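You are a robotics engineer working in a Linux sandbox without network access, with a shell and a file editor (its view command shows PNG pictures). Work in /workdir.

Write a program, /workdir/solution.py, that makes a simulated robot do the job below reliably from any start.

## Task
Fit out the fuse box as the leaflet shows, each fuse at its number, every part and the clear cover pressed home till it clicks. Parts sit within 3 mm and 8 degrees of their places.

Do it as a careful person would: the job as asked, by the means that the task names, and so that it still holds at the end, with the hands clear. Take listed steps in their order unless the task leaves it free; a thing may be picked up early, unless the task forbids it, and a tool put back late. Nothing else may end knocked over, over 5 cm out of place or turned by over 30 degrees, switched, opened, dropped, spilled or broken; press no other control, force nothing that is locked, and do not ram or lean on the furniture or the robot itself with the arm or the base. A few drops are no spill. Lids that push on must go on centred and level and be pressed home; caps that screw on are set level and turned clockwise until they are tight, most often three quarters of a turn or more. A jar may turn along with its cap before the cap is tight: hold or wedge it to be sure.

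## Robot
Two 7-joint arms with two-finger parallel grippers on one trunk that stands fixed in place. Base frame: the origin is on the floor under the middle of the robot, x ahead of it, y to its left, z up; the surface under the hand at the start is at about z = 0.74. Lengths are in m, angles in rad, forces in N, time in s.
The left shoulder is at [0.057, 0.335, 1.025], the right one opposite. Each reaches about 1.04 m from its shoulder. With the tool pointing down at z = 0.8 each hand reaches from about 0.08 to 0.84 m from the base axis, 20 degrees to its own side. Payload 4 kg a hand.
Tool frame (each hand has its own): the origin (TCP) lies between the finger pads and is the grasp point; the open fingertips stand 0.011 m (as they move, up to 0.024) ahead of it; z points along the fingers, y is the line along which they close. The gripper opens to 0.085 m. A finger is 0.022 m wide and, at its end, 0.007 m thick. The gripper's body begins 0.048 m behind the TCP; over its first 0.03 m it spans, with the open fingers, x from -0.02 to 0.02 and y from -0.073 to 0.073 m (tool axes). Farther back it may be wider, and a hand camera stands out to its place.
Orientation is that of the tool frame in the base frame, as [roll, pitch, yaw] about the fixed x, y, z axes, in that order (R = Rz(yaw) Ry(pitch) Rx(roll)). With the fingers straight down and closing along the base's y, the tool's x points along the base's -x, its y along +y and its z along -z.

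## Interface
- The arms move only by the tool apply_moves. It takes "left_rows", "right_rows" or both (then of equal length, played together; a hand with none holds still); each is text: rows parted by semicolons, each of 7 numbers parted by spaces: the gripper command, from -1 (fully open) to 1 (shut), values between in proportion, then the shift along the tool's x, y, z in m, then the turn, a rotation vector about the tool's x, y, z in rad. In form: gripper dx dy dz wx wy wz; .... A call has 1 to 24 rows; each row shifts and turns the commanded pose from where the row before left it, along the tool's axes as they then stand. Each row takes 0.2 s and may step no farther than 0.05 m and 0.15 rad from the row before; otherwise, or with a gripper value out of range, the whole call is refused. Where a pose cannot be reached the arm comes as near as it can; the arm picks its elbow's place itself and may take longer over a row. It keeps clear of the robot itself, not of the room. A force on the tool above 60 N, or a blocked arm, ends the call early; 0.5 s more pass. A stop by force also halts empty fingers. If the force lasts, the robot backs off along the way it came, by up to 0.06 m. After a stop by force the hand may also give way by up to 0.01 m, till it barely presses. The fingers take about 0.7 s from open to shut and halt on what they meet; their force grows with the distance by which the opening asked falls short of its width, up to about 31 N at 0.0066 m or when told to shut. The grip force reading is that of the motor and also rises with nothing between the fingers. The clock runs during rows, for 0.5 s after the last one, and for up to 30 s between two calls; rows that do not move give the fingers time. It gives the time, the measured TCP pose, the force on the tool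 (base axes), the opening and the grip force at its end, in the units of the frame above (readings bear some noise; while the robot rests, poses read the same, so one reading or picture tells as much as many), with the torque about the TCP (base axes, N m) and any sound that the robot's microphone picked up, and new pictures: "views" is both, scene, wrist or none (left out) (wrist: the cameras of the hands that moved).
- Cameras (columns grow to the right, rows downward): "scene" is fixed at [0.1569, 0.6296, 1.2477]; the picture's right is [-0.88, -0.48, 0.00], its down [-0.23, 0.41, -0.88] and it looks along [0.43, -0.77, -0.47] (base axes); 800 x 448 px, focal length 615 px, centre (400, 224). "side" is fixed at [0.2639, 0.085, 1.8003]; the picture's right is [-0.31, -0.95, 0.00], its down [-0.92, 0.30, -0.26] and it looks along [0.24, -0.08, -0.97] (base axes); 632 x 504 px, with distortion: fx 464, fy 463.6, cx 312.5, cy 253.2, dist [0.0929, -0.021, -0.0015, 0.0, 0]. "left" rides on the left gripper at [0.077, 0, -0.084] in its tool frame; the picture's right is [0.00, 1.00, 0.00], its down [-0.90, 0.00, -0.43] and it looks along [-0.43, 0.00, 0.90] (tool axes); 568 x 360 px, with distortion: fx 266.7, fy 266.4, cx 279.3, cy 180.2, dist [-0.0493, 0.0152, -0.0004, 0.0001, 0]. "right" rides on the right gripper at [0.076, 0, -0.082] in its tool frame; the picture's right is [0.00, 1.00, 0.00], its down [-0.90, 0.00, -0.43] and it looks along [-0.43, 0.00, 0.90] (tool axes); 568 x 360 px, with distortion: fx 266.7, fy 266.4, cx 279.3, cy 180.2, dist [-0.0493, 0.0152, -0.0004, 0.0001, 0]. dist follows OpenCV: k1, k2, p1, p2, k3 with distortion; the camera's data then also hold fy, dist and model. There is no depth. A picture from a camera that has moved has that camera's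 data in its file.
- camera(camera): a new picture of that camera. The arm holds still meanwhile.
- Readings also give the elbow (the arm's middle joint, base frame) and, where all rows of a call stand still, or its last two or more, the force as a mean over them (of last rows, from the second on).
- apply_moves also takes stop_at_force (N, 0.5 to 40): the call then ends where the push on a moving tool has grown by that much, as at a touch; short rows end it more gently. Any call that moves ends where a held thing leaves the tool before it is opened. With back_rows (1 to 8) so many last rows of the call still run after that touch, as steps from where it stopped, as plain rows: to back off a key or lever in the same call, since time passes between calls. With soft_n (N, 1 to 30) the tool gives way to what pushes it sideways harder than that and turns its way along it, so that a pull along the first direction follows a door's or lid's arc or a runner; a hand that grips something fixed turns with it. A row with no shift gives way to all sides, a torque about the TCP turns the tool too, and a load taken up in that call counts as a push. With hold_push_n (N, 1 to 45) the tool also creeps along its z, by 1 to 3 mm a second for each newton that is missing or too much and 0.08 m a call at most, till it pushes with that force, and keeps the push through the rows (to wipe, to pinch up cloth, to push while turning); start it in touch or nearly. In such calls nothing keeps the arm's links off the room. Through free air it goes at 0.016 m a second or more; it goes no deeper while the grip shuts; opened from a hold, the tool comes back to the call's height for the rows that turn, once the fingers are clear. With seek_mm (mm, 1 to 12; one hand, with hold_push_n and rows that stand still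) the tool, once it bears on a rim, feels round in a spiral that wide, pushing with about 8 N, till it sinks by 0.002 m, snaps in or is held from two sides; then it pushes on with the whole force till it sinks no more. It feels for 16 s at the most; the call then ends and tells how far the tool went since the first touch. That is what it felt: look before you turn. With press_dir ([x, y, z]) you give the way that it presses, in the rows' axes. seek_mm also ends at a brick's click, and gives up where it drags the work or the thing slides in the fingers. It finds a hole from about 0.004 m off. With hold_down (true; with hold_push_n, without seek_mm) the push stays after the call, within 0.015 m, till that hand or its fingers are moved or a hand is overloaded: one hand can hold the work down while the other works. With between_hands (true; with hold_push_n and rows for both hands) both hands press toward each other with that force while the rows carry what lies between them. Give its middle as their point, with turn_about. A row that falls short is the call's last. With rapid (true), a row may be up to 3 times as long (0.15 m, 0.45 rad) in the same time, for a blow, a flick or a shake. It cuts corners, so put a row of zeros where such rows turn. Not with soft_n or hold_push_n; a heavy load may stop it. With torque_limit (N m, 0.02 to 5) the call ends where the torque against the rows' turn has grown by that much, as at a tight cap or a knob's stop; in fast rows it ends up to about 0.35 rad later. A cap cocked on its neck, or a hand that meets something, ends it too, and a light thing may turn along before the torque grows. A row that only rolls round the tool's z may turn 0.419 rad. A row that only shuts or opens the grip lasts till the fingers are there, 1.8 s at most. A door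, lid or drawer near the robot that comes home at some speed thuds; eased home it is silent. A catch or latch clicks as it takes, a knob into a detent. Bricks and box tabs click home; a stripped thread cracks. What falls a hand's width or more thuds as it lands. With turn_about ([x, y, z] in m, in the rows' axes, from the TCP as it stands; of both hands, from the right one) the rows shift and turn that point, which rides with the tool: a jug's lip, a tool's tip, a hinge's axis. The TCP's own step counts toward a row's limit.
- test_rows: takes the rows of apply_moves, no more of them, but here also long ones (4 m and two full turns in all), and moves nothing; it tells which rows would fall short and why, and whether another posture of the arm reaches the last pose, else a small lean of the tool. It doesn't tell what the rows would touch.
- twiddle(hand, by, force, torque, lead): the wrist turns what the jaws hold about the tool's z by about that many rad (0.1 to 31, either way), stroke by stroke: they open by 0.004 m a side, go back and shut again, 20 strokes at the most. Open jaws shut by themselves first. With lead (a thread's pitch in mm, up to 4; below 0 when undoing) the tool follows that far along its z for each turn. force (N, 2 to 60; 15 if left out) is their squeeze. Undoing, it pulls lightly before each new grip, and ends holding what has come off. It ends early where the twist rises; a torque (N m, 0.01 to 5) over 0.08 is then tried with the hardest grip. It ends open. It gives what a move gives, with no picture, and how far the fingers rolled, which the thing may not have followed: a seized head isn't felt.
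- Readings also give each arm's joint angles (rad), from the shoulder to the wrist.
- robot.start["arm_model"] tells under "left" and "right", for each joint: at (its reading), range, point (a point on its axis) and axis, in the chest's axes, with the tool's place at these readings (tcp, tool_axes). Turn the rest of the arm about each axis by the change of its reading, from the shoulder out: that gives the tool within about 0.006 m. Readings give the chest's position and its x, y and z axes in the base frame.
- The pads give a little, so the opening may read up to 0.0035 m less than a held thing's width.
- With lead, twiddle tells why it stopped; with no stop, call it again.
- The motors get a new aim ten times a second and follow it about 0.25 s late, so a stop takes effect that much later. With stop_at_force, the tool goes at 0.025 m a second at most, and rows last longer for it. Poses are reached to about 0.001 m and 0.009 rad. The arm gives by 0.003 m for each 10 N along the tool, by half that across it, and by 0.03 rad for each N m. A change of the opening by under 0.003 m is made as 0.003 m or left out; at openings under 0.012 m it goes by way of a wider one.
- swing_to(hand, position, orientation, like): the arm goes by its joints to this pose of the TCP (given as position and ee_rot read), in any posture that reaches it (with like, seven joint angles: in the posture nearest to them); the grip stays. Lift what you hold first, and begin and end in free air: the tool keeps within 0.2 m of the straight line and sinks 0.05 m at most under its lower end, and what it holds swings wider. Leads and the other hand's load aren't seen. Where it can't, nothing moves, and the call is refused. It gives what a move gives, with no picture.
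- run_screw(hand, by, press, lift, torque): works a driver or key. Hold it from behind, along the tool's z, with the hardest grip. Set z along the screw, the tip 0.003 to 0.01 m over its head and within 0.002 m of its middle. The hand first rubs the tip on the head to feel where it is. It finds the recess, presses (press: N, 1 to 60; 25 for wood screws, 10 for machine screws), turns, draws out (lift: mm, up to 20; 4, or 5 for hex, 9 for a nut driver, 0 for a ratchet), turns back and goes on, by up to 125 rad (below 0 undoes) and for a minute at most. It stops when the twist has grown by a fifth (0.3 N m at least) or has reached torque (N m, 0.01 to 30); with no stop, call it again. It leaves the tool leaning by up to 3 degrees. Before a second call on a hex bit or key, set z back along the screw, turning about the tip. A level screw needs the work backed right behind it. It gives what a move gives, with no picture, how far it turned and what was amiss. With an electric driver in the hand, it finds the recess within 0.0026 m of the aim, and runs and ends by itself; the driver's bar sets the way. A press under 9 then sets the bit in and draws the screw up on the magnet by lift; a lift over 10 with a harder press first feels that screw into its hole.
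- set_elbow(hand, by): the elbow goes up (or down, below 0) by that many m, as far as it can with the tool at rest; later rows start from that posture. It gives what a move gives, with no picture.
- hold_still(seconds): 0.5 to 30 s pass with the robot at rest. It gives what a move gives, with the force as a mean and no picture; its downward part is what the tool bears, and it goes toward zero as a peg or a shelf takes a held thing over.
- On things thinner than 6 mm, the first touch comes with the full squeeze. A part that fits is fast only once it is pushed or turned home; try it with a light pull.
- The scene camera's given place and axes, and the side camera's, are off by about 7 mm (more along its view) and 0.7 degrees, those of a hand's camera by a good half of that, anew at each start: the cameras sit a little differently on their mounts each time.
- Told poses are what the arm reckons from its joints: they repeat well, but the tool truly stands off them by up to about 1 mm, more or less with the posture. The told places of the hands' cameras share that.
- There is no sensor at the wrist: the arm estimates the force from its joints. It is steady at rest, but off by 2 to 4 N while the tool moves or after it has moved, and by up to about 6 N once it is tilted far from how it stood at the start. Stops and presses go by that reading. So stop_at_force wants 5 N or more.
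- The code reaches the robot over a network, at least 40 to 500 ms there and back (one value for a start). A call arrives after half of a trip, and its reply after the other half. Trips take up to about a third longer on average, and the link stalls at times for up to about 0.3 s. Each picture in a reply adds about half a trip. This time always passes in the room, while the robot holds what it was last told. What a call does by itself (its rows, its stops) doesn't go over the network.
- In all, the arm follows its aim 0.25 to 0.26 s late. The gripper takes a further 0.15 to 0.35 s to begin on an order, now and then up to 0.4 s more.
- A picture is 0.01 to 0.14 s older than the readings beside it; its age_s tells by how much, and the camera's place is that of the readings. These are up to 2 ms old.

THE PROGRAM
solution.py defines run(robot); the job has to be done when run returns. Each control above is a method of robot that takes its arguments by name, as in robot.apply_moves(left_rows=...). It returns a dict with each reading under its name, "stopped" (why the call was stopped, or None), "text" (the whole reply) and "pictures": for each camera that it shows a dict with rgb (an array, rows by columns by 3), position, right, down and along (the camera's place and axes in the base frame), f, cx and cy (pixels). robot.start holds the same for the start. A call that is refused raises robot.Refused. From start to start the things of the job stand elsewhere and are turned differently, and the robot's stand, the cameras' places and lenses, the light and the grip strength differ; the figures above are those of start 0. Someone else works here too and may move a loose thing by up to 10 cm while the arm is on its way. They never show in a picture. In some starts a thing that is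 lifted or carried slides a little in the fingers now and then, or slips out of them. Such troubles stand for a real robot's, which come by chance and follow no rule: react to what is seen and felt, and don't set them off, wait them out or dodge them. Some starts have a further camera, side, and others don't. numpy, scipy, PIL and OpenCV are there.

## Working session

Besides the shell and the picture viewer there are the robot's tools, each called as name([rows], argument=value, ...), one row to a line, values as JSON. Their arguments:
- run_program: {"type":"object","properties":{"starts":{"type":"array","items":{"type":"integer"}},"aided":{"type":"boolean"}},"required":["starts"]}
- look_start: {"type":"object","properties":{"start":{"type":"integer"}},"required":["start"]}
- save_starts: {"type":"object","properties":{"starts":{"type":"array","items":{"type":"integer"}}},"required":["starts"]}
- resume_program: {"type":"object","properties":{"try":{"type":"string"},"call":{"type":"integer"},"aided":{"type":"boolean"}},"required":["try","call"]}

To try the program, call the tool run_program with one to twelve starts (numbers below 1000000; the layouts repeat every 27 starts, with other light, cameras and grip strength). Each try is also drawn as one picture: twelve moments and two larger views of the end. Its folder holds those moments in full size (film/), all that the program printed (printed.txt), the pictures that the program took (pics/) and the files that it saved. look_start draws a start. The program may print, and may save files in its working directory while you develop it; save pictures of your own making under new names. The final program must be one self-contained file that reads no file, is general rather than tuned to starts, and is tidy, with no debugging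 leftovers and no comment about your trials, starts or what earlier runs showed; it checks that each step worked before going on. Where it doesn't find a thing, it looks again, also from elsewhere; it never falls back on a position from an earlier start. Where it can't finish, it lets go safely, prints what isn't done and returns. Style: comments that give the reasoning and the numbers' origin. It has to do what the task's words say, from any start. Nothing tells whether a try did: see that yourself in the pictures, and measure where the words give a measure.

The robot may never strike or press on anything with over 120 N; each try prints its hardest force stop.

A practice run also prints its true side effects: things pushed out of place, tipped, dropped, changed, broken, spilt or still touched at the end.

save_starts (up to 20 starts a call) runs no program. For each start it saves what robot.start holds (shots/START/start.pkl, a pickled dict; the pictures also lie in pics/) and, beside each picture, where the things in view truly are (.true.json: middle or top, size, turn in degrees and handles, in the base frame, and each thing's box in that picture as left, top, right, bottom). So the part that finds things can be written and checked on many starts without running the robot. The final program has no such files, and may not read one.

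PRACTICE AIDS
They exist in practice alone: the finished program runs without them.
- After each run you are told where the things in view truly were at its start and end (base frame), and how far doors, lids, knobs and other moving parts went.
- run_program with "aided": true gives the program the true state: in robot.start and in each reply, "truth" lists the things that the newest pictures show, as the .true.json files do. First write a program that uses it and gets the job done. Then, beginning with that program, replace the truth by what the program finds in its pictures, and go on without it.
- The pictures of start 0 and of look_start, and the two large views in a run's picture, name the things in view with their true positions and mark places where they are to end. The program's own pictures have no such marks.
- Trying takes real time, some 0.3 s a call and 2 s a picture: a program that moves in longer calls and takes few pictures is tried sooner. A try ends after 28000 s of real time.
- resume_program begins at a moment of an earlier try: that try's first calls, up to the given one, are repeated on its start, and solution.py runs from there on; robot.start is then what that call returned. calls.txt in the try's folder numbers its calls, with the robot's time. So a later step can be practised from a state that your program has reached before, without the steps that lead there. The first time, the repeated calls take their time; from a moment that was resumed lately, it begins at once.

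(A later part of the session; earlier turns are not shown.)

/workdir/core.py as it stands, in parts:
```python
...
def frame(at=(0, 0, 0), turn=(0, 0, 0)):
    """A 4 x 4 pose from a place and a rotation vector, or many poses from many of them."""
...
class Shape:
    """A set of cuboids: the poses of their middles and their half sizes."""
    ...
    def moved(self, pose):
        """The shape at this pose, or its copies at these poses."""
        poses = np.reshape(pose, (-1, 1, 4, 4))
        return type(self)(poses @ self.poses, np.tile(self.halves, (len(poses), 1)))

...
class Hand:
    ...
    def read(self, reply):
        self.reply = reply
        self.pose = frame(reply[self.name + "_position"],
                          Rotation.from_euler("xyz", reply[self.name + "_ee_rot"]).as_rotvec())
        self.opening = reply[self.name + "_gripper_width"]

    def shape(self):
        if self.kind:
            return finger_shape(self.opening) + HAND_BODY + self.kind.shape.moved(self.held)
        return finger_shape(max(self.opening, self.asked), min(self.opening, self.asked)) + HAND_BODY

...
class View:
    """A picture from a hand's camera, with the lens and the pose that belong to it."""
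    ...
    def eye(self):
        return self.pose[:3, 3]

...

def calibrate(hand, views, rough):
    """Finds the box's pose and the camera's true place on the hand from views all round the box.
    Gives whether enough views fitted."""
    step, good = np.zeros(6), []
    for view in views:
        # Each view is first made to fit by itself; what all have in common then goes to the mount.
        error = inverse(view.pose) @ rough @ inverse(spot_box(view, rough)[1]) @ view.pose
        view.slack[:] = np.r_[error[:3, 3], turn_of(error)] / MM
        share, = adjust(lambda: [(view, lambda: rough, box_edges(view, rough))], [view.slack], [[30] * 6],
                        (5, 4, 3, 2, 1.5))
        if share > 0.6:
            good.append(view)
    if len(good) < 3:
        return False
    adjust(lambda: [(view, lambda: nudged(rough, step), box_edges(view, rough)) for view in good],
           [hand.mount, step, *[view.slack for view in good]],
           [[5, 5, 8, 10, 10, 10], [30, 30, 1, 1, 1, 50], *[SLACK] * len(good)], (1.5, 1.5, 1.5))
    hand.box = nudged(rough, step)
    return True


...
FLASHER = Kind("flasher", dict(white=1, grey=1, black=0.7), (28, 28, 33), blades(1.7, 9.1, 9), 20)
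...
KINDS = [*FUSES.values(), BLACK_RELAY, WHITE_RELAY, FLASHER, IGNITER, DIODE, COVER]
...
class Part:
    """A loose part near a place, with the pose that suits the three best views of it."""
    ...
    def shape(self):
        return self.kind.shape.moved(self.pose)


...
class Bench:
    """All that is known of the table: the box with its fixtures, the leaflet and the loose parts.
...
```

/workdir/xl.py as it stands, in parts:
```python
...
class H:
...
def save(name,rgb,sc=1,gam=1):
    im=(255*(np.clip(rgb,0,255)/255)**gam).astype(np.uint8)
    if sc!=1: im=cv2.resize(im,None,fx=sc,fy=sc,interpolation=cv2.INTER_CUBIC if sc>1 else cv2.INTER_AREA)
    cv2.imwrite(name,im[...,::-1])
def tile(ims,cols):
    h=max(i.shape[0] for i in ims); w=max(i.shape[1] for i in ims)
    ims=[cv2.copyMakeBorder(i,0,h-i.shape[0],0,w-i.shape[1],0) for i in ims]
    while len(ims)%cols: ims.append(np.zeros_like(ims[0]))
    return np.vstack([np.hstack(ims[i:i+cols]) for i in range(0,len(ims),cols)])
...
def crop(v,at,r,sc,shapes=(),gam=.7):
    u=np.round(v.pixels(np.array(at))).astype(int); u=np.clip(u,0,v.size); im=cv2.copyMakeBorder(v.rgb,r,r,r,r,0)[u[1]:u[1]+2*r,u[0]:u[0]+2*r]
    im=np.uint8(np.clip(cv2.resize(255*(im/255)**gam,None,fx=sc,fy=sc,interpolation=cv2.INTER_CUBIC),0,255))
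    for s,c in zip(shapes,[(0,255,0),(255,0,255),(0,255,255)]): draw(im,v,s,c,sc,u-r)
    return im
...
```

run_program(starts=[0], aided=true)

```text
start 0: the program ran to its end; ended at 853 s after 536 calls; force stops 0; side effects: none; picture: runs/026_start0/film.png
truly, at the start (base frame, m): green thirty amp fuse middle [0.756, 0.234, 0.743], turned 56.0 degrees; blue fifteen amp fuse middle [0.583, 0.177, 0.743], turned 93.0 degrees; red ten amp fuse middle [0.741, 0.06, 0.743], turned 106.0 degrees; orange five amp fuse middle [0.42, 0.156, 0.743], turned -147.0 degrees; yellow twenty amp fuse middle [0.471, 0.11, 0.743], turned 118.0 degrees; red ten amp fuse middle [0.677, 0.249, 0.743], turned -59.0 degrees; purple three amp fuse middle [0.72, 0.149, 0.743], turned -118.0 degrees; blue fifteen amp fuse middle [0.7, 0.206, 0.743], turned 154.0 degrees; black relay middle [0.464, -0.447, 0.747], turned 179.0 degrees; white relay middle [0.721, -0.059, 0.747], turned -70.0 degrees; white relay middle [0.604, -0.62, 0.747], turned 140.0 degrees; black relay middle [0.808, -0.41, 0.747], turned 4.0 degrees; round flasher middle [0.424, -0.183, 0.754], turned -113.0 degrees; brown diode middle [0.658, -0.603, 0.745], turned -16.0 degrees; blue igniter middle [0.699, -0.345, 0.752], turned 26.0 degrees; clear fuse cover middle [0.824, 0.155, 0.753], turned 166.0 degrees
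truly, at the end (base frame, m): green thirty amp fuse middle [0.548, -0.012, 0.775], turned -90.0 degrees; blue fifteen amp fuse middle [0.583, 0.177, 0.743], turned 93.0 degrees; red ten amp fuse middle [0.741, 0.06, 0.743], turned 106.0 degrees; orange five amp fuse middle [0.42, 0.156, 0.743], turned -147.0 degrees; yellow twenty amp fuse middle [0.471, 0.11, 0.743], turned 118.0 degrees; red ten amp fuse middle [0.677, 0.249, 0.743], turned -59.0 degrees; purple three amp fuse middle [0.72, 0.149, 0.743], turned -118.0 degrees; blue fifteen amp fuse middle [0.7, 0.206, 0.743], turned 154.0 degrees; black relay middle [0.615, -0.012, 0.781], turned -90.0 degrees; white relay middle [0.721, -0.059, 0.747], turned -70.0 degrees; white relay middle [0.604, -0.62, 0.747], turned 140.0 degrees; black relay middle [0.808, -0.41, 0.747], turned 4.0 degrees; round flasher middle [0.347, -0.024, 0.754], turned -57.0 degrees; brown diode middle [0.548, -0.166, 0.778], turned -90.0 degrees; blue igniter middle [0.583, -0.214, 0.79], turned -90.0 degrees; clear fuse cover middle [0.547, -0.068, 0.778], turned 90.0 degrees
```

```bash
cd /workdir; grep "##" runs/026_start0/log.txt; sed -n 1,175p runs/026_start0/log.txt | cut -c1-190 | grep -v "look $" | tail -n +28
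```

```text
## 126 t=207 cpu=37 real=459 black relay: it does not lie as was thought
## 168 t=281 cpu=40 real=579 black relay: clicked True False, height -0.5
## 211 t=348 cpu=48 real=686 flasher: it does not lie as was thought
## 225 t=369 cpu=50 real=719 flasher: it does not lie as was thought
## 241 t=396 cpu=52 real=758 flasher: it does not lie as was thought
## 256 t=419 cpu=54 real=792 flasher: it does not lie as was thought
## 272 t=444 cpu=55 real=831 flasher: it does not lie as was thought
## 286 t=466 cpu=57 real=866 flasher: it does not lie as was thought
## 300 t=486 cpu=58 real=899 flasher: it does not lie as was thought
## 316 t=512 cpu=60 real=941 flasher: it does not lie as was thought
## 321 t=520 cpu=61 real=952 igniter: it does not lie as was thought
## 351 t=563 cpu=64 real=1018 igniter: it does not lie as was thought
## 390 t=622 cpu=66 real=1114 igniter: clicked True False, height 0.3
## 439 t=695 cpu=67 real=1248 diode: clicked True False, height 0.0
## 487 t=777 cpu=69 real=1395 green 30 A fuse: clicked True False, height -1.6
## 534 t=848 cpu=70 real=1528 cover: clicked True False, height 0.1
## 534 t=848 cpu=70 real=1528 Not fitted: flasher
## 536 t=853 cpu=70 real=1535 end
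71 112s survey/survey_view/view_of r 8 [ 401.5 -131.7  932.2] w85.1 F [-0.  1.  0.]   
74 115s survey/survey_view/view_of r 5 [ 401.  -362.6  931.7] w85.1 F [-1.  2. -1.]   
77 118s survey/survey_view/view_of r 5 [ 400.7 -590.2  934.5] w85.1 F [ 0.  0. -1.]   
80 122s survey/survey_view/view_of r 11 [ 557.8 -560.3  933.7] w85.1 F [-1.  2.  0.]   
83 125s survey/survey_view/view_of r 5 [ 559.1 -330.8  933.3] w85.1 F [-0.  1.  0.]   
86 127s survey/survey_view/view_of r 5 [558.2 -99.2 932.4] w85.1 F [1. 2. 0.]   
89 129s survey/survey_view/view_of r 4 [ 728.9 -100.   933.6] w85.1 F [-0.  2.  0.]   
92 132s survey/survey_view/view_of r 5 [ 728.6 -329.3  933. ] w85.1 F [-1.  2. -0.]   
95 134s survey/survey_view/view_of r 5 [ 728.7 -559.7  934.2] w85.1 F [ 1.  1. -1.]   
   new cover [823.7 153.9 755. ] up head 76 cant 0 q 0.77 cr 0
   new igniter [ 694.9 -347.1  751.9] flat head -64 cant 0 q 0.91 cr 0
   new white relay [ 606.1 -622.8  747.6] flat head 49 cant 0 q 0.89 cr 0
   new white relay [718.9 -55.5 747.2] flat head -159 cant 0 q 0.89 cr 0
   new flasher [ 422.2 -185.4  753.8] flat head -23 cant 1 q 0.82 cr 0 roll -7
   new black relay [ 261.7 -770.   747.7] flat head -142 cant 0 q 0.90 cr 0
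   new black relay [ 466.8 -446.9  751. ] edge head 90 cant 90 q 0.80 cr 0
   new diode [ 653.4 -602.4  745.4] flat head -105 cant 0 q 0.87 cr 0
   new black relay [ 804.3 -409.9  750.9] edge head -86 cant 90 q 0.69 cr 0
   new purple 3 A fuse [721.1 150.5 744.3] flat head 152 cant 0 q 0.91 cr 0
   new green 30 A fuse [754.1 230.  744.2] flat head -34 cant 0 q 0.93 cr 0
   new red 10 A fuse [367.6 519.7 743.7] flat head -0 cant 0 q 0.76 cr 0
   new blue 15 A fuse [583.2 173.9 744.2] flat head 2 cant 0 q 0.88 cr 0
   new blue 15 A fuse [702.4 204.2 744.2] flat head 64 cant 0 q 0.88 cr 0
   new yellow 20 A fuse [472.4 106.3 744.3] flat head 29 cant 0 q 0.92 cr 0
   new red 10 A fuse [741.6  55.8 744.4] flat head 16 cant 0 q 0.88 cr 0
   new red 10 A fuse [675.  250.7 744.2] flat head -147 cant 0 q 0.84 cr 0
   new red 10 A fuse [836.7 519.5 743.9] flat head -91 cant 0 q 0.74 cr 0
   new orange 5 A fuse [421.9 157.2 744.2] flat head 123 cant 0 q 0.85 cr 0
   new flasher [954.8 513.5 755.1] flat head -89 cant 3 q 0.66 cr 0 roll -2
   new black relay [ 526.4 -681.8  751.1] edge head 64 cant 90 q 0.59 cr 0
98 165s inspect r 22 [ 452.4 -445.7  828.8] w85.1 F [-0.  0.  1.]   
101 171s inspect r 22 [ 482.1 -446.2  828.4] w85.1 F [ 0.  1. -1.]   
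104 176s inspect r 11 [ 466.6 -461.   828.8] w85.1 F [ 0.  0. -1.]   
   inspected black relay [ 467.9 -446.9  747.5] flat head 89 cant 0 q 0.73 cr 0
107 182s fetch/approach/first_reached r 11 [ 467.9 -447.6  821.2] w34.3 F [ 1. -0.  0.]   [ 0.3  0.7  0.8  1.9 -0.7  0.8 -2.2]
108 183s fetch/approach r 1 [ 468.  -446.3  819.9] w34.3 F [0. 0. 1.]   
   track True black relay [ 467.  -446.7  747.5] flat head 90 cant 0 q 0.73 cr 0 moved [-0.9  0.2  0. ] 0.4
110 184s fetch r 1 [ 466.5 -446.9  779.7] w34.3 F [-0.  0.  0.]   
111 186s fetch r 1 7 [ 467.5 -446.8  764.4] w34.3 F [ 0.  1. -0.]   
112 187s fetch/grip r 1 [ 467.5 -446.7  764.6] w22.4 F [0. 1. 0.]   
113 188s fetch/rise r 1 [ 467.1 -446.4  809.8] w22.4 F [-0.  0. -1.]   
114 fetch/lay_down/first_reached/can_follow no: right hand would fall short: row 7, 8, 9, 10, 11, 12, 13, 14 (row 7: joint 6, 7 at its end (1 is at the should
116 195s fetch/lay_down/first_reached r 24 [418.8 -99.3 830.3] w22.4 F [ 0.  0. -0.]   [ 0.5  0.6 -0.1  1.9  0.   0.7 -0.5]
117 198s fetch/lay_down/first_reached r 11 [397.3  51.1 794.9] w22.4 F [ 1.  1. -0.]   [ 0.6  0.8 -0.4  1.6  0.4  0.8  0.4]
118 199s fetch/lay_down r 1 [397.   51.7 772.5] w22.4 F [-0.  0.  0.]   
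119 200s fetch/lay_down r 3 5 [397.6  52.1 764.8] w22.4 F [-1. -1.  2.]   
120 202s fetch/lay_down/let_go r 1 [397.6  52.1 763.6] w30.4 F [-1.  0. -0.]   
121 203s fetch/lay_down/let_go/rise r 2 [397.6  51.9 818.8] w30.4 F [ 0.  0. -1.]   
   new black relay [398.1  52.9 747.1] flat head 1 cant 0 q 0.86 cr 0
124 206s pick/approach/first_reached r 8 [399.1 -14.8 789.3] w34.3 F [-1.  3. -2.]   [-0.6  1.4 -1.   2.1  0.6  0.   1.1]
125 207s pick/approach r 1 [399.9 -16.1 788. ] w34.3 F [-2.  3. -2.]   
   track False black relay [397.8  52.4 747.1] flat head 1 cant 0 q 0.86 cr 0 moved [-0.2 -0.5 -0. ] 0.0
## 126 t=207 cpu=37 real=459 black relay: it does not lie as was thought
127 210s recover/rise r 1 [399.3 -16.9 828.8] w34.3 F [-2.  2. -2.]   
129 213s inspect/park r 11 [ 420.2 -500.3  997.2] w34.3 F [ 0.  2. -0.]   [-1.2  0.5 -1.1  1.7  0.5  1.3  0.8]
130 216s inspect/park r swing_to [ 419.8 -500.   999.6] w34.3 F [ 0.  0. -1.]   [-0.7  0.3 -0.4  1.7  0.1  1.2  1.1]
132 220s inspect l 10 [400.1  67.9 826. ] w85.1 F [0. 0. 1.]   
134 inspect/can_follow no: left hand would fall short: row 14, 15, 16, 17, 18, 19, 20, 21, 22 (row 14: joint 7 at its end (1 is at the sh
136 226s inspect l 22 [397.2  38.5 825. ] w85.1 F [1. 1. 1.]   
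139 231s inspect l 11 [412.9  52.6 825.6] w85.1 F [ 0.  0. -1.]   
   inspected black relay [398.   52.7 749. ] flat head -1 cant 0 q 0.77 cr 0
142 238s pick/approach/first_reached/park l 11 [ 421.5  497.5 1001.7] w85.1 F [2. 1. 3.]   [-0.3  0.3  0.1  1.7 -0.   1.2 -0.3]
144 241s pick/approach/first_reached r 12 [398.6 -16.8 789.7] w34.3 F [-2.  2. -2.]   [-0.6  1.4 -1.1  2.2 -0.3 -0.1  2. ]
145 242s pick/approach r 1 [397.3 -15.6 790.6] w34.3 F [-2.  2. -2.]   
   track True black relay [397.8  50.2 749. ] flat head 1 cant 0 q 0.77 cr 0 moved [-0.2 -2.4  0. ] 1.8
147 244s pick r 2 [397.4  29.7 768.8] w34.3 F [-2.  2. -2.]   
148 247s pick r 8 6 [398.3  28.5 761.1] w34.3 F [-0.  2. -1.]  in row 8 (right hand): the force on the tool changed by as much as was asked; the  
149 248s pick/grip r 1 [398.1  28.6 761.6] w22.4 F [-1.  3. -0.]   
150 249s pick/rise r 1 [398.   29.5 805.8] w22.4 F [-1.  2. -2.]   
152 259s insert/first_reached r 22 [436.4 -26.  849.4] w22.4 F [ 1.  2. -1.] foot [-110.2   55.8   44.5]  [ 0.2  0.6 -0.3  2.   2.5 -0.5  1.8]
153 insert look truth-model [ 0.5 -1.1 -1.9] black relay yaw -91.0 tilt 0 | model yaw 179 tilt 0
155 262s insert r 4 [614.8 -26.4 838.7] w22.4 F [-2.  1. -3.] foot [68.1 56.  33.8]  
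156 263s insert r 3 [613.8 -25.8 816.9] w22.4 F [-1.  0. -0.] foot [67.2 56.6 12. ]  
157 264s insert r 1 [612.7 -25.9 817. ] w22.4 F [-0.  1. -0.] foot [65.9 56.3 12. ]  
158 insert look truth-model [ 0.4 -0.  -2.4] black relay yaw -90.0 tilt 0 | model yaw 180 tilt 0
159 267s insert/push r 6 14 [614.7 -26.5 812.5] w22.4 F [-4. -3. 13.] foot [68.1 55.8  7.5]  
160 270s insert/push r 15 14 [615.  -26.8 809. ] w22.4 F [-4. -3. 13.] foot [68.4 55.6  4.1] heard: snap  
161 insert look truth-model [-0.1  0.7 -2.5] black relay yaw -90.0 tilt 1 | model yaw -180 tilt 0
162 273s let_go r 1 [614.9 -26.8 809.1] w30.4 F [-1.  1. -1.]   
163 274s let_go/rise r 1 [612.7 -26.7 831.6] w30.4 F [-1. -0. -2.]   
164 275s press r 4 [615.3 -11.5 842.4] w0.0 F [ 1.  1. -0.]   
165 276s press r 1 [614.  -13.1 828.3] w0.0 F [-1.  0.  1.]   
166 278s press/push r 6 16 [614.2 -12.1 821.3] w0.0 F [-6. -3. 16.]   
167 280s press/push r 6 30 [614.3 -12.  821.2] w0.0 F [-10.  -6.  31.]   
168 281s press/rise r 1 [614.4 -12.7 829.9] w0.0 F [ 0. -0. -1.]   
## 168 t=281 cpu=40 real=579 black relay: clicked True False, height -0.5
169 282s recover/rise r 1 [613.9 -12.9 869.6] w0.0 F [ 0. -0. -2.]   
170 inspect/can_follow no: right hand would fall short: row 14, 15, 16, 17 (row 14: joint 5, 7 at its end (1 is at the shoulder); short b
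172 288s inspect r 24 [ 453.3 -157.6  835.5] w0.0 F [ 1.  0. -0.]   
173 290s inspect r 3 [ 433.7 -175.3  830.7] w0.0 F [1. 1. 0.]   
176 296s inspect r 22 [ 411.5 -195.9  831.8] w0.0 F [ 0.  0. -1.]   
179 299s inspect r 11 [ 433.1 -195.9  832.9] w0.0 F [-0.  1. -0.]   
   inspected flasher [ 422.  -184.6  753.8] flat head -27 cant 1 q 0.75 cr 0 roll -2
181 fetch/approach/first_reached/can_follow no: right hand would fall short: row 7, 8, 9, 10, 11, 12, 13, 14 (row 7: joint 5, 7 at its end (1 is at the should
183 308s fetch/approach/first_reached r 24 [ 423.9 -186.8  828.6] w39.9 F [-0. -0. -0.]   [ 1.1  0.8  1.1  2.   2.3 -1.  -0.5]
184 311s fetch/approach/first_reached r 7 [ 420.8 -184.4  827. ] w39.9 F [-0. -2. -0.]   [ 1.2  0.9  1.3  2.   2.1 -1.1 -1.4]
185 312s fetch/approach r 1 [ 422.  -184.5  828.3] w39.9 F [-0. -1. -1.]   
   track True flasher [ 422.4 -185.7  753.8] flat head -24 cant 1 q 0.75 cr 0 roll -2 moved [ 0.5 -1.1 -0. ] 2.8
187 314s fetch r 1 [ 422.7 -186.   787.3] w39.9 F [0. 0. 0.]   
188 315s fetch r 1 7 [ 422.9 -186.4  772.7] w39.9 F [ 1. -0. -0.]   
189 317s fetch/grip r 1 [ 422.9 -186.4  773.1] w28.1 F [ 0. -0.  0.]   
190 318s fetch/rise r 1 [ 422.  -186.3  817.5] w28.1 F [ 0. -0. -2.]   
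192 320s fetch/lay_down/first_reached r 5 [397.5  21.6 803.6] w28.1 F [ 1. -0. -1.]   [ 1.5  1.   1.2  1.7  2.1 -1.2 -1.5]
193 322s fetch/lay_down r 1 [396.8  22.9 780.7] w28.1 F [ 0. -1. -1.]   
194 324s fetch/lay_down r 3 5 [396.7  22.1 773. ] w28.1 F [1. 0. 0.]   
195 325s fetch/lay_down/let_go r 1 [396.7  21.9 772.1] w36.3 F [ 1. -0.  0.]   
```

View /workdir/runs/026_start0/film.png

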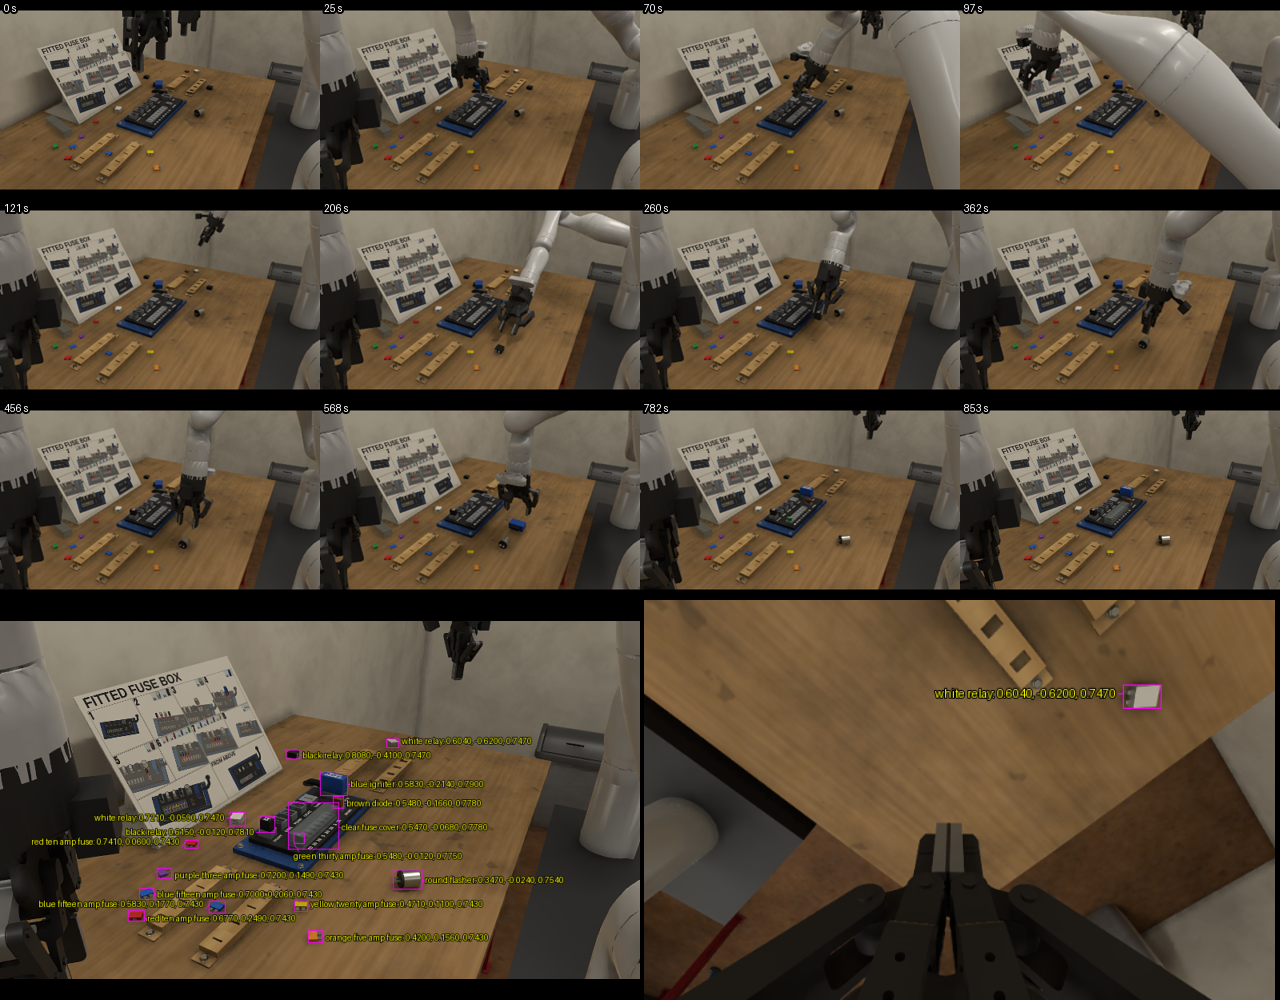

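```bash
cd /workdir && L=runs/026_start0/log.txt; sed -n 176,300p $L | grep -E "^   |##" | cut -c1-130; echo; sed -n '300,$p' $L | grep -E "^   |##|insert|push|grip| 6 \[" | grep -v "first_reached\|can_follow" | cut -c1-150 | sed 's/the force on the tool.*//; s/| model.*//'
```

```text
   new flasher [395.1  22.2 753.6] flat head 0 cant 0 q 0.94 cr 0 roll -6
   inspected flasher [395.3  22.3 753.6] flat head 2 cant 0 q 0.77 cr 0 roll 7
   track False flasher [393.9  32.3 753.6] flat head 4 cant 0 q 0.77 cr 0 roll 7 moved [-1.4 10.  -0. ] 1.9
## 211 t=348 cpu=48 real=686 flasher: it does not lie as was thought
   inspected flasher [395.3  22.3 753.6] flat head 2 cant 0 q 0.77 cr 0 roll 7
   track False flasher [393.9  31.5 753.6] flat head -4 cant 0 q 0.77 cr 0 roll 7 moved [-1.4  9.1  0. ] 5.5
## 225 t=369 cpu=50 real=719 flasher: it does not lie as was thought
   inspected flasher [393.7  22.3 753.6] flat head -1 cant 0 q 0.77 cr 0 roll 11
   track False flasher [394.3  32.1 753.6] flat head 4 cant 0 q 0.77 cr 0 roll 11 moved [ 0.6  9.8 -0. ] 4.2
## 241 t=396 cpu=52 real=758 flasher: it does not lie as was thought
   inspected flasher [395.5  22.6 753.6] flat head 1 cant 0 q 0.78 cr 0 roll 5
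   track False flasher [393.9  32.3 753.6] flat head 3 cant 0 q 0.78 cr 0 roll 5 moved [-1.6  9.7  0. ] 1.5
## 256 t=419 cpu=54 real=792 flasher: it does not lie as was thought
   inspected flasher [393.9  22.4 753.6] flat head -1 cant 0 q 0.77 cr 0 roll 11
   track False flasher [394.6  32.8 753.6] flat head 1 cant 0 q 0.77 cr 0 roll 11 moved [ 0.6 10.5 -0. ] 1.4
## 272 t=444 cpu=55 real=831 flasher: it does not lie as was thought
   inspected flasher [395.3  22.1 753.6] flat head 1 cant 0 q 0.77 cr 0 roll 8
   track False flasher [393.5  30.2 753.6] flat head 3 cant 0 q 0.77 cr 0 roll 8 moved [-1.8  8.1  0. ] 1.6
## 286 t=466 cpu=57 real=866 flasher: it does not lie as was thought
   inspected flasher [395.2  22.4 753.6] flat head 1 cant 0 q 0.77 cr 0 roll 3
   track False flasher [394.5  31.8 753.6] flat head -2 cant 0 q 0.77 cr 0 roll 3 moved [-0.7  9.4  0. ] 3.8
## 300 t=486 cpu=58 real=899 flasher: it does not lie as was thought
   inspected flasher [393.9  22.4 753.6] flat head -0 cant 0 q 0.77 cr 0 roll 11
   track False flasher [394.5  33.  753.6] flat head -0 cant 0 q 0.77 cr 0 roll 11 moved [ 0.6 10.5 -0. ] 0.2
## 316 t=512 cpu=60 real=941 flasher: it does not lie as was thought
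   track False igniter [ 693.5 -347.2  751.9] flat head -64 cant 0 q 0.91 cr 0 moved [-1.3 -0.1 -0. ] 0.5
## 321 t=520 cpu=61 real=952 igniter: it does not lie as was thought

   inspected igniter [ 694.1 -347.2  751.9] flat head -64 cant 0 q 0.85 cr 0
   track True igniter [ 694.6 -347.2  751.9] flat head -64 cant 0 q 0.85 cr 0 moved [ 0.5  0.  -0. ] 0.3
339 549s fetch/grip r 1 [ 694.5 -346.4  765.4] w54.5 F [-0.  1.  0.]   
   new igniter [396.9 -98.8 751.7] flat head -1 cant 0 q 0.92 cr 0
   track False igniter [397.  -98.9 751.7] flat head -1 cant 0 q 0.92 cr 0 moved [ 0.1 -0.1  0. ] 0.2
## 351 t=563 cpu=64 real=1018 igniter: it does not lie as was thought
   inspected igniter [396.1 -98.5 751.7] flat head -1 cant 0 q 0.87 cr 0
   track True igniter [396.6 -98.1 751.7] flat head -1 cant 0 q 0.87 cr 0 moved [0.5 0.4 0. ] 0.0
369 593s pick r 8 6 [ 396.5 -113.3  759. ] w60.4 F [-1.  0.  1.]  in row 8 (right hand): 
370 595s pick/grip r 1 [ 396.  -112.8  759.7] w54.1 F [-1.  0.  3.]   
375 insert look truth-model [1.1 0.2 0.3] blue igniter yaw -90.0 tilt 1 
377 604s insert r 4 [ 582.4 -221.3  845.2] w54.1 F [-2.  1. -2.] foot [  36.3 -145.3   42. ]  
378 606s insert r 3 [ 581.  -222.3  822.4] w54.1 F [-1. -0. -1.] foot [  34.9 -146.2   19.2]  
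379 607s insert r 1 [ 580.7 -222.1  823.6] w54.1 F [-0.  0. -2.] foot [  34.8 -146.3   20.3]  
380 insert look truth-model [0.2 0.4 0.9] blue igniter yaw -90.0 tilt 0 
381 609s insert/push r 6 14 [ 582. -222.  810.] w54.1 F [-3. -0. 14.] foot [  36.2 -145.9    6.8]  
382 611s insert/push r 6 24 [ 582.3 -221.9  809. ] w54.1 F [-6. -2. 23.] foot [  36.3 -145.8    5.8] heard: snap  
383 insert look truth-model [0.6 0.1 1.4] blue igniter yaw -90.0 tilt 0 
388 620s press/push r 6 16 [ 580.6 -214.4  836.4] w0.0 F [-4. -2. 16.]   
389 622s press/push r 6 30 [ 580.7 -214.4  836.3] w0.0 F [-9. -3. 30.]   
## 390 t=622 cpu=66 real=1114 igniter: clicked True False, height 0.3
   track True diode [ 653.3 -602.   745.4] flat head -106 cant 0 q 0.87 cr 0 moved [-0.1  0.4  0. ] 0.3
397 632s fetch/grip r 1 [ 654.2 -602.1  765.3] w18.8 F [ 2. -1. -0.]   
   new diode [396.6 -67.5 745. ] flat head 0 cant 0 q 0.93 cr 0
   track True diode [397.1 -67.3 745. ] flat head 0 cant 0 q 0.93 cr 0 moved [ 0.5  0.3 -0. ] 0.0
412 656s pick r 8 6 [396.8 -87.2 761.2] w30.4 F [ 0.  2. -1.]  in row 8 (right hand): 
413 658s pick/grip r 1 [397.  -87.2 761.5] w18.5 F [ 0.  2. -1.]   
417 insert look truth-model [-1.3 -0.4 -0. ] brown diode yaw -90.0 tilt 0 
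419 666s insert r 3 [ 544.7 -182.2  831.5] w18.5 F [-0.  0. -1.] foot [ -1.4 -97.7  32.4]  
420 668s insert r 3 [ 545.3 -182.7  809.2] w18.5 F [ 0.  1. -1.] foot [ -0.8 -98.2  10.1]  
421 669s insert r 1 [ 545.4 -182.4  809.5] w18.5 F [ 1.  1. -1.] foot [ -1.1 -98.   10.3]  
422 insert look truth-model [0.8 0.1 1. ] brown diode yaw -90.0 tilt 1 
423 671s insert/push r 6 14 [ 546.5 -182.2  804.3] w18.5 F [-2. -0. 14.] foot [  0.2 -97.7   5.2]  
424 675s insert/push r 15 14 [ 546.6 -182.1  804.2] w18.5 F [-2.  1. 13.] foot [  0.2 -97.7   5. ]  
425 insert look truth-model [ 0.5 -0.2  0.2] brown diode yaw -90.0 tilt 0 
426 676s insert r 1 [ 543.  -182.   814.4] w18.5 F [ 0.  1. -2.] foot [ -3.2 -97.6  15.2]  
427 677s insert r 1 [ 546.2 -181.3  809.3] w18.5 F [0. 0. 1.] foot [  0.  -97.   10.1]  
428 678s insert r 1 [ 544.2 -181.2  809.4] w18.5 F [ 0.  0. -0.] foot [ -2.  -96.9  10.2]  
429 insert look truth-model [ 0.7 -0.1  0.1] brown diode yaw -90.0 tilt 0 
430 681s insert/push r 6 14 [ 546.1 -181.4  803.6] w18.5 F [-2. -2. 13.] foot [  0.1 -96.9   4.4]  
431 684s insert/push r 15 14 [ 546.  -180.9  802.2] w18.5 F [-1. -1. 12.] foot [  0.  -96.8   2.8] heard: snap  
432 insert look truth-model [ 0.8 -1.2  0.4] brown diode yaw -90.0 tilt 3 
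437 692s press/push r 6 16 [ 545.2 -166.4  813.1] w0.0 F [-3. -1. 16.]   
438 694s press/push r 6 30 [ 545.6 -166.3  812.7] w0.0 F [-7. -2. 30.]   
## 439 t=695 cpu=67 real=1248 diode: clicked True False, height 0.0
   track True green 30 A fuse [754.5 230.2 744.2] flat head -33 cant 0 q 0.93 cr 0 moved [0.4 0.1 0. ] 1.0
452 728s fetch/grip l 1 [753.  229.6 764.7] w19.5 F [-0.  2.  5.]   
   new green 30 A fuse [396.7 -67.4 744.5] flat head -3 cant 0 q 0.94 cr 0
   track True green 30 A fuse [396.2 -68.9 744.5] flat head -3 cant 0 q 0.94 cr 0 moved [-0.6 -1.6  0. ] 0.1
468 751s pick r 8 6 [395.9 -89.  761.4] w32.0 F [-2.  2.  0.]  in row 8 (right hand): 
469 753s pick/grip r 1 [395.9 -89.1 761.8] w19.5 F [-2.  2.  1.]   
473 insert look truth-model [ 0.3  0.4 -1.9] green thirty amp fuse yaw -90.0 tilt 3 
475 762s insert r 3 [547.1 -31.9 828. ] w19.5 F [ 0.  0. -1.] foot [ 0.2 55.2 30.6]  
476 763s insert r 3 [545.4 -30.3 807.7] w19.5 F [0. 1. 0.] foot [-1.3 56.9 10.3]  
477 764s insert r 1 [545.3 -30.3 807.9] w19.5 F [0. 3. 0.] foot [-1.3 56.8 10.5]  
478 insert look truth-model [ 0.5 -0.7 -1.4] green thirty amp fuse yaw -91.0 tilt 4 
479 766s insert/push r 6 14 [546.4 -30.5 800.6] w19.5 F [-3. -1. 12.] foot [-0.  56.7  3.2] heard: snap  
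480 insert look truth-model [ 0.3 -0.6 -2.2] green thirty amp fuse yaw -90.0 tilt 4 
485 774s press/push r 6 16 [546.4 -12.1 807.6] w0.0 F [-3. -3. 16.]   
486 776s press/push r 6 30 [546.7 -11.9 807.3] w0.0 F [-7. -6. 29.]   
## 487 t=777 cpu=69 real=1395 green 30 A fuse: clicked True False, height -1.6
   track True cover [825.3 154.3 755. ] up head 76 cant 0 q 0.77 cr 0 moved [ 1.6  0.4 -0. ] 0.0
497 793s fetch/grip l 1 [809.3 158.1 775.2] w30.7 F [ 1. -1.  3.]   
   new cover [ 396.5 -127.9  755.2] up head -0 cant 0 q 0.96 cr 0
   track True cover [ 395.9 -127.4  755.2] up head -1 cant 0 q 0.96 cr 0 moved [-0.6  0.5  0. ] 0.5
514 821s pick/grip r 1 [ 396.  -127.1  780.2] w31.4 F [-0.  0.  1.]   
518 insert look truth-model [ 0.   0.4 -2. ] clear fuse cover yaw 90.0 tilt 0 
520 826s insert r 3 [546.3 -66.9 848.6] w31.4 F [ 1.  0. -0.] foot [-0.1  0.7 39.5]  
521 828s insert r 3 [544.9 -67.8 825.7] w31.4 F [1. 1. 0.] foot [-1.5 -0.1 16.6]  
522 828s insert r 1 [545.1 -67.7 826.1] w31.4 F [1. 0. 0.] foot [-1.6 -0.2 17. ]  
523 insert look truth-model [-0.   0.2 -2.1] clear fuse cover yaw 90.0 tilt 0 
524 831s insert/push r 6 14 [546.4 -67.9 805.4] w31.4 F [ 2. -2.  9.] foot [-0.1 -0.1 -3.7]  
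525 835s insert/push r 15 14 [547.1 -67.9 805.1] w31.4 F [ 2. -1. 12.] foot [ 0.6 -0.1 -4. ]  
526 836s insert/push r 6 24 [547.  -68.4 804.2] w30.7 F [-2. -5. 23.] foot [ 0.5 -0.6 -4.9] heard: snap  
527 insert look truth-model [-0.   0.7 -1.2] clear fuse cover yaw 90.0 tilt 0 
532 845s press/push r 6 16 [544.8 -68.1 814.2] w0.0 F [-5. -2. 17.]   
533 847s press/push r 6 30 [544.9 -68.1 814. ] w0.0 F [-9. -5. 30.]   
## 534 t=848 cpu=70 real=1528 cover: clicked True False, height 0.1
## 534 t=848 cpu=70 real=1528 Not fitted: flasher
## 536 t=853 cpu=70 real=1535 end
```

```bash
cd /workdir && cat >> xl.py <<'E'
def load(run,n):
    d=pickle.load(open(glob.glob(f'/workdir/runs/{run}*/v{n:04d}.pkl')[0],'rb')); h=H(d['hand'],d['mount']); h.box=d['box']
    h.pose=np.eye(4); h.pose[:3,:3]=d['R']; h.pose[:3,3]=d['p']; h.opening=d['w']; v=View(d['pic'],h); v.d=d; v.n=n
    v.kind=None if d['kind'] is None else KINDS[d['kind']]; v.held=d['held']
    return v
def bench_of(v):
    B=Bench(); B.seated=[(KINDS[k],p) for k,p in v.d['seated']]; B.leaflet=Shape(*v.d['leaflet'])
    for k,pose in v.d['loose']:
        p=Part.__new__(Part); p.kind=KINDS[k]; p.pose=pose; p.inspected=False; B.loose.append(p)
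    return B
def looks(run,pat):
    import re
    return [int(l.split()[0]) for l in open(glob.glob(f'/workdir/runs/{run}*/log.txt')[0]) if re.search(pat+r'\S* look',l)]
def lab(im,t): cv2.putText(im,str(t),(2,12),0,.4,(255,255,0)); return im
def truth_near(v,at):
    T=v.d['truth']; T=T['things'] if isinstance(T,dict) else T
    return min(T,key=lambda q:np.linalg.norm(q['centre']-np.array(at)))
E
python - <<'E'
from xl import *
ims=[]
for n in [172+2,177,180,186,197]+[k for k in looks('026','(inspect|approach)') if 197<k<245]:
    v=load('026',n); T=v.d['truth']; T=T['things'] if isinstance(T,dict) else T
    q=[t for t in T if 'flasher' in t['name']][0]; B=bench_of(v)
    ims.append(lab(crop(v,q['centre'],50,2,[sum((p.shape() for p in B.loose if p.kind is FLASHER),Shape())]),f"{n} {v.d['where'][-8:]}"))
    print(n,q['centre'],q['yaw'],q['tilt'],q['size'])
save('tmp/a.png',tile(ims,6))
E
```

```text
174 [0.424, -0.183, 0.754] -113.0 91 [0.029, 0.029, 0.042]
177 [0.424, -0.183, 0.754] -113.0 91 [0.029, 0.029, 0.042]
180 [0.424, -0.183, 0.754] -113.0 91 [0.029, 0.029, 0.042]
186 [0.424, -0.183, 0.754] -113.0 91 [0.029, 0.029, 0.042]
197 [0.395, 0.026, 0.754] -174.0 91 [0.029, 0.029, 0.042]
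200 [0.395, 0.026, 0.754] -174.0 91 [0.029, 0.029, 0.042]
204 [0.395, 0.026, 0.754] -174.0 91 [0.029, 0.029, 0.042]
207 [0.395, 0.026, 0.754] -174.0 91 [0.029, 0.029, 0.042]
211 [0.395, 0.026, 0.754] -174.0 91 [0.029, 0.029, 0.042]
215 [0.395, 0.026, 0.754] -174.0 91 [0.029, 0.029, 0.042]
218 [0.395, 0.026, 0.754] -174.0 91 [0.029, 0.029, 0.042]
221 [0.395, 0.026, 0.754] -174.0 91 [0.029, 0.029, 0.042]
225 [0.395, 0.026, 0.754] -174.0 91 [0.029, 0.029, 0.042]
229 [0.395, 0.026, 0.754] -174.0 91 [0.029, 0.029, 0.042]
232 [0.395, 0.026, 0.754] -174.0 91 [0.029, 0.029, 0.042]
235 [0.395, 0.026, 0.754] -174.0 91 [0.029, 0.029, 0.042]
241 [0.395, 0.026, 0.754] -174.0 91 [0.029, 0.029, 0.042]
```

View /workdir/tmp/a.png

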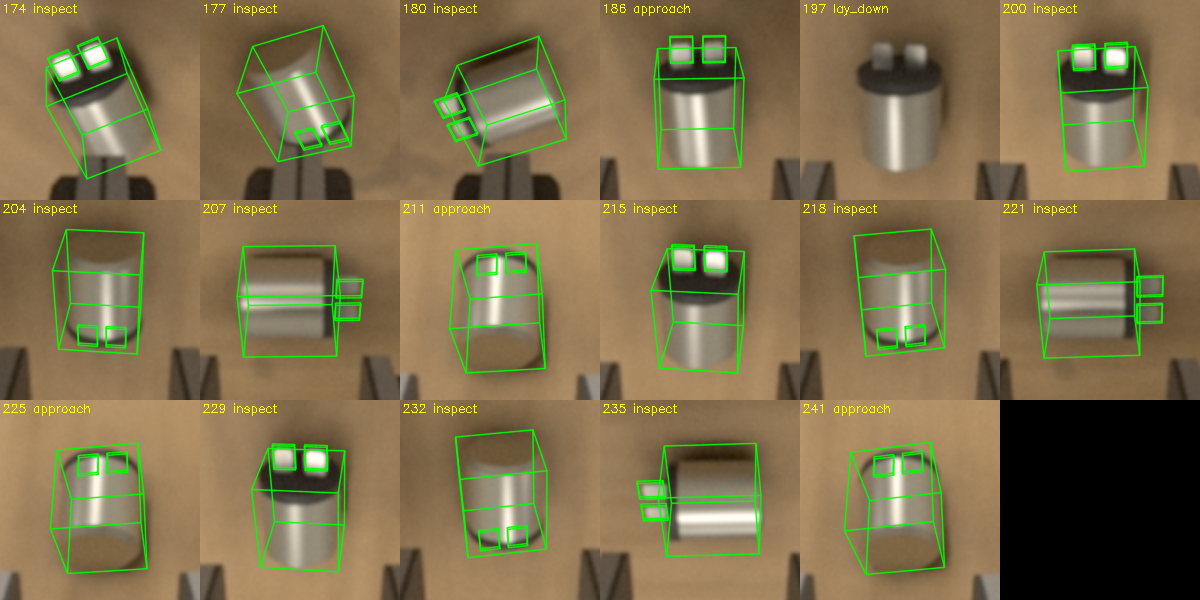

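```bash
cd /workdir && python - <<'E'
from xl import *
ims=[]
for n in looks('026','insert'):
    v=load('026',n); P=v.tool@v.held
    ims.append(lab(crop(v,P[:3,3],60,2,[v.kind.shape.moved(P)] if n in(153,375,417,473,518) else []),f"{n}"))
save('tmp/a.png',tile(ims,6))
print(v.hand.box[:3,3]*1e3,v.hand.mount)
for n in looks('026',''):
    v=load('026',n); T=v.d['truth']; T=T['things'] if isinstance(T,dict) else T
    q=[t for t in T if 'flasher' in t['name']]
    if q and n>240: print(n,v.d['where'][-10:],q[0]['centre'][:2],end='; ')
for hn in ('right','left'):
  for sz in (1,.3,.1):
    V=[load('026',n) for n in looks('026','find_box/view_of')][1:]; V=[v for v in V if v.hand.name==hn]; h=H(hn)
    for v in V: v.hand=h
    import core; src=open('core.py').read().replace('[30, 30, 1, 1, 1, 50]',f'[30, 30, {sz}, 1, 1, 50]'); g={}; exec(src,g)
    g['calibrate'](h,V,frame((.547,-.068,.771))); print('\n',hn,sz,len(V),h.box[:3,3]*1e3,h.mount,np.array([v.slack for v in V]).std(0),end='')
E
```

```text
[546.54 -68.1  770.68] [  2.15   3.35 -12.44  -8.57   3.64   0.43]
241 k/approach [0.395, 0.026]; 245 inspect [0.395, 0.026]; 249 inspect [0.395, 0.026]; 252 inspect [0.395, 0.026]; 256 k/approach [0.395, 0.026]; 260 inspect [0.395, 0.026]; 263 inspect [0.395, 0.026]; 266 inspect [0.395, 0.026]; 272 k/approach [0.395, 0.026]; 276 inspect [0.395, 0.026]; 279 inspect [0.395, 0.026]; 282 inspect [0.395, 0.026]; 286 k/approach [0.395, 0.026]; 290 inspect [0.395, 0.026]; 293 inspect [0.395, 0.026]; 296 inspect [0.395, 0.026]; 300 k/approach [0.395, 0.026]; 304 inspect [0.395, 0.026]; 307 inspect [0.395, 0.026]; 310 inspect [0.395, 0.026]; 316 k/approach [0.395, 0.026]; 321 h/approach [0.395, 0.026]; 325 inspect [0.395, 0.026]; 329 inspect [0.395, 0.026]; 332 inspect [0.395, 0.026];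 336 h/approach [0.395, 0.026]; 347 h/lay_down [0.395, 0.026]; 351 k/approach [0.395, 0.026]; 355 inspect [0.395, 0.026]; 358 inspect [0.395, 0.026]; 361 inspect [0.395, 0.026]; 367 k/approach [0.395, 0.026]; 375 insert [0.395, 0.026]; 380 insert [0.395, 0.026]; 383 insert [0.395, 0.026]; 394 h/approach [0.395, 0.026]; 405 h/lay_down [0.395, 0.026]; 410 k/approach [0.395, 0.026]; 417 insert [0.395, 0.026]; 422 insert [0.395, 0.026]; 425 insert [0.395, 0.026]; 429 insert [0.395, 0.026]; 432 insert [0.395, 0.026]; 449 h/approach [0.395, 0.026]; 460 h/lay_down [0.395, 0.026]; 466 k/approach [0.347, -0.024]; 473 insert [0.347, -0.024]; 478 insert [0.347, -0.024]; 480 insert [0.347, -0.024]; 494 h/approach [0.347, -0.024]; 505 h/lay_down [0.347, -0.024]; 511 k/approach [0.347, -0.024]; 518 insert [0.347, -0.024]; 523 insert [0.347, -0.024]; 527 insert [0.347, -0.024]; 
 right 1 7 [546.54 -68.09 770.68] [  2.14   3.34 -12.44  -8.61   3.69   0.56] [0.04 0.08 0.12 0.13 0.12 0.25]
 right 0.3 7 [546.52 -68.12 770.9 ] [  2.15   3.38 -12.64  -8.57   3.68   0.61] [0.03 0.11 0.12 0.14 0.11 0.26]
 right 0.1 7 [546.51 -68.13 770.99] [  2.15   3.4  -12.72  -8.55   3.68   0.64] [0.03 0.13 0.12 0.14 0.11 0.26]
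 left 1 5 [547.09 -69.01 772.73] [-0.28 -1.6  -4.52 -6.23 -3.42  9.25] [0.28 0.17 0.18 0.23 0.17 0.31]
 left 0.3 5 [547.23 -69.27 771.53] [-0.2  -1.81 -3.4  -6.41 -3.48  9.13] [0.39 0.42 0.22 0.43 0.27 0.3 ]
 left 0.1 5 [547.28 -69.37 771.07] [-0.16 -1.88 -2.97 -6.46 -3.5   9.06] [0.43 0.53 0.24 0.55 0.32 0.3 ]
```

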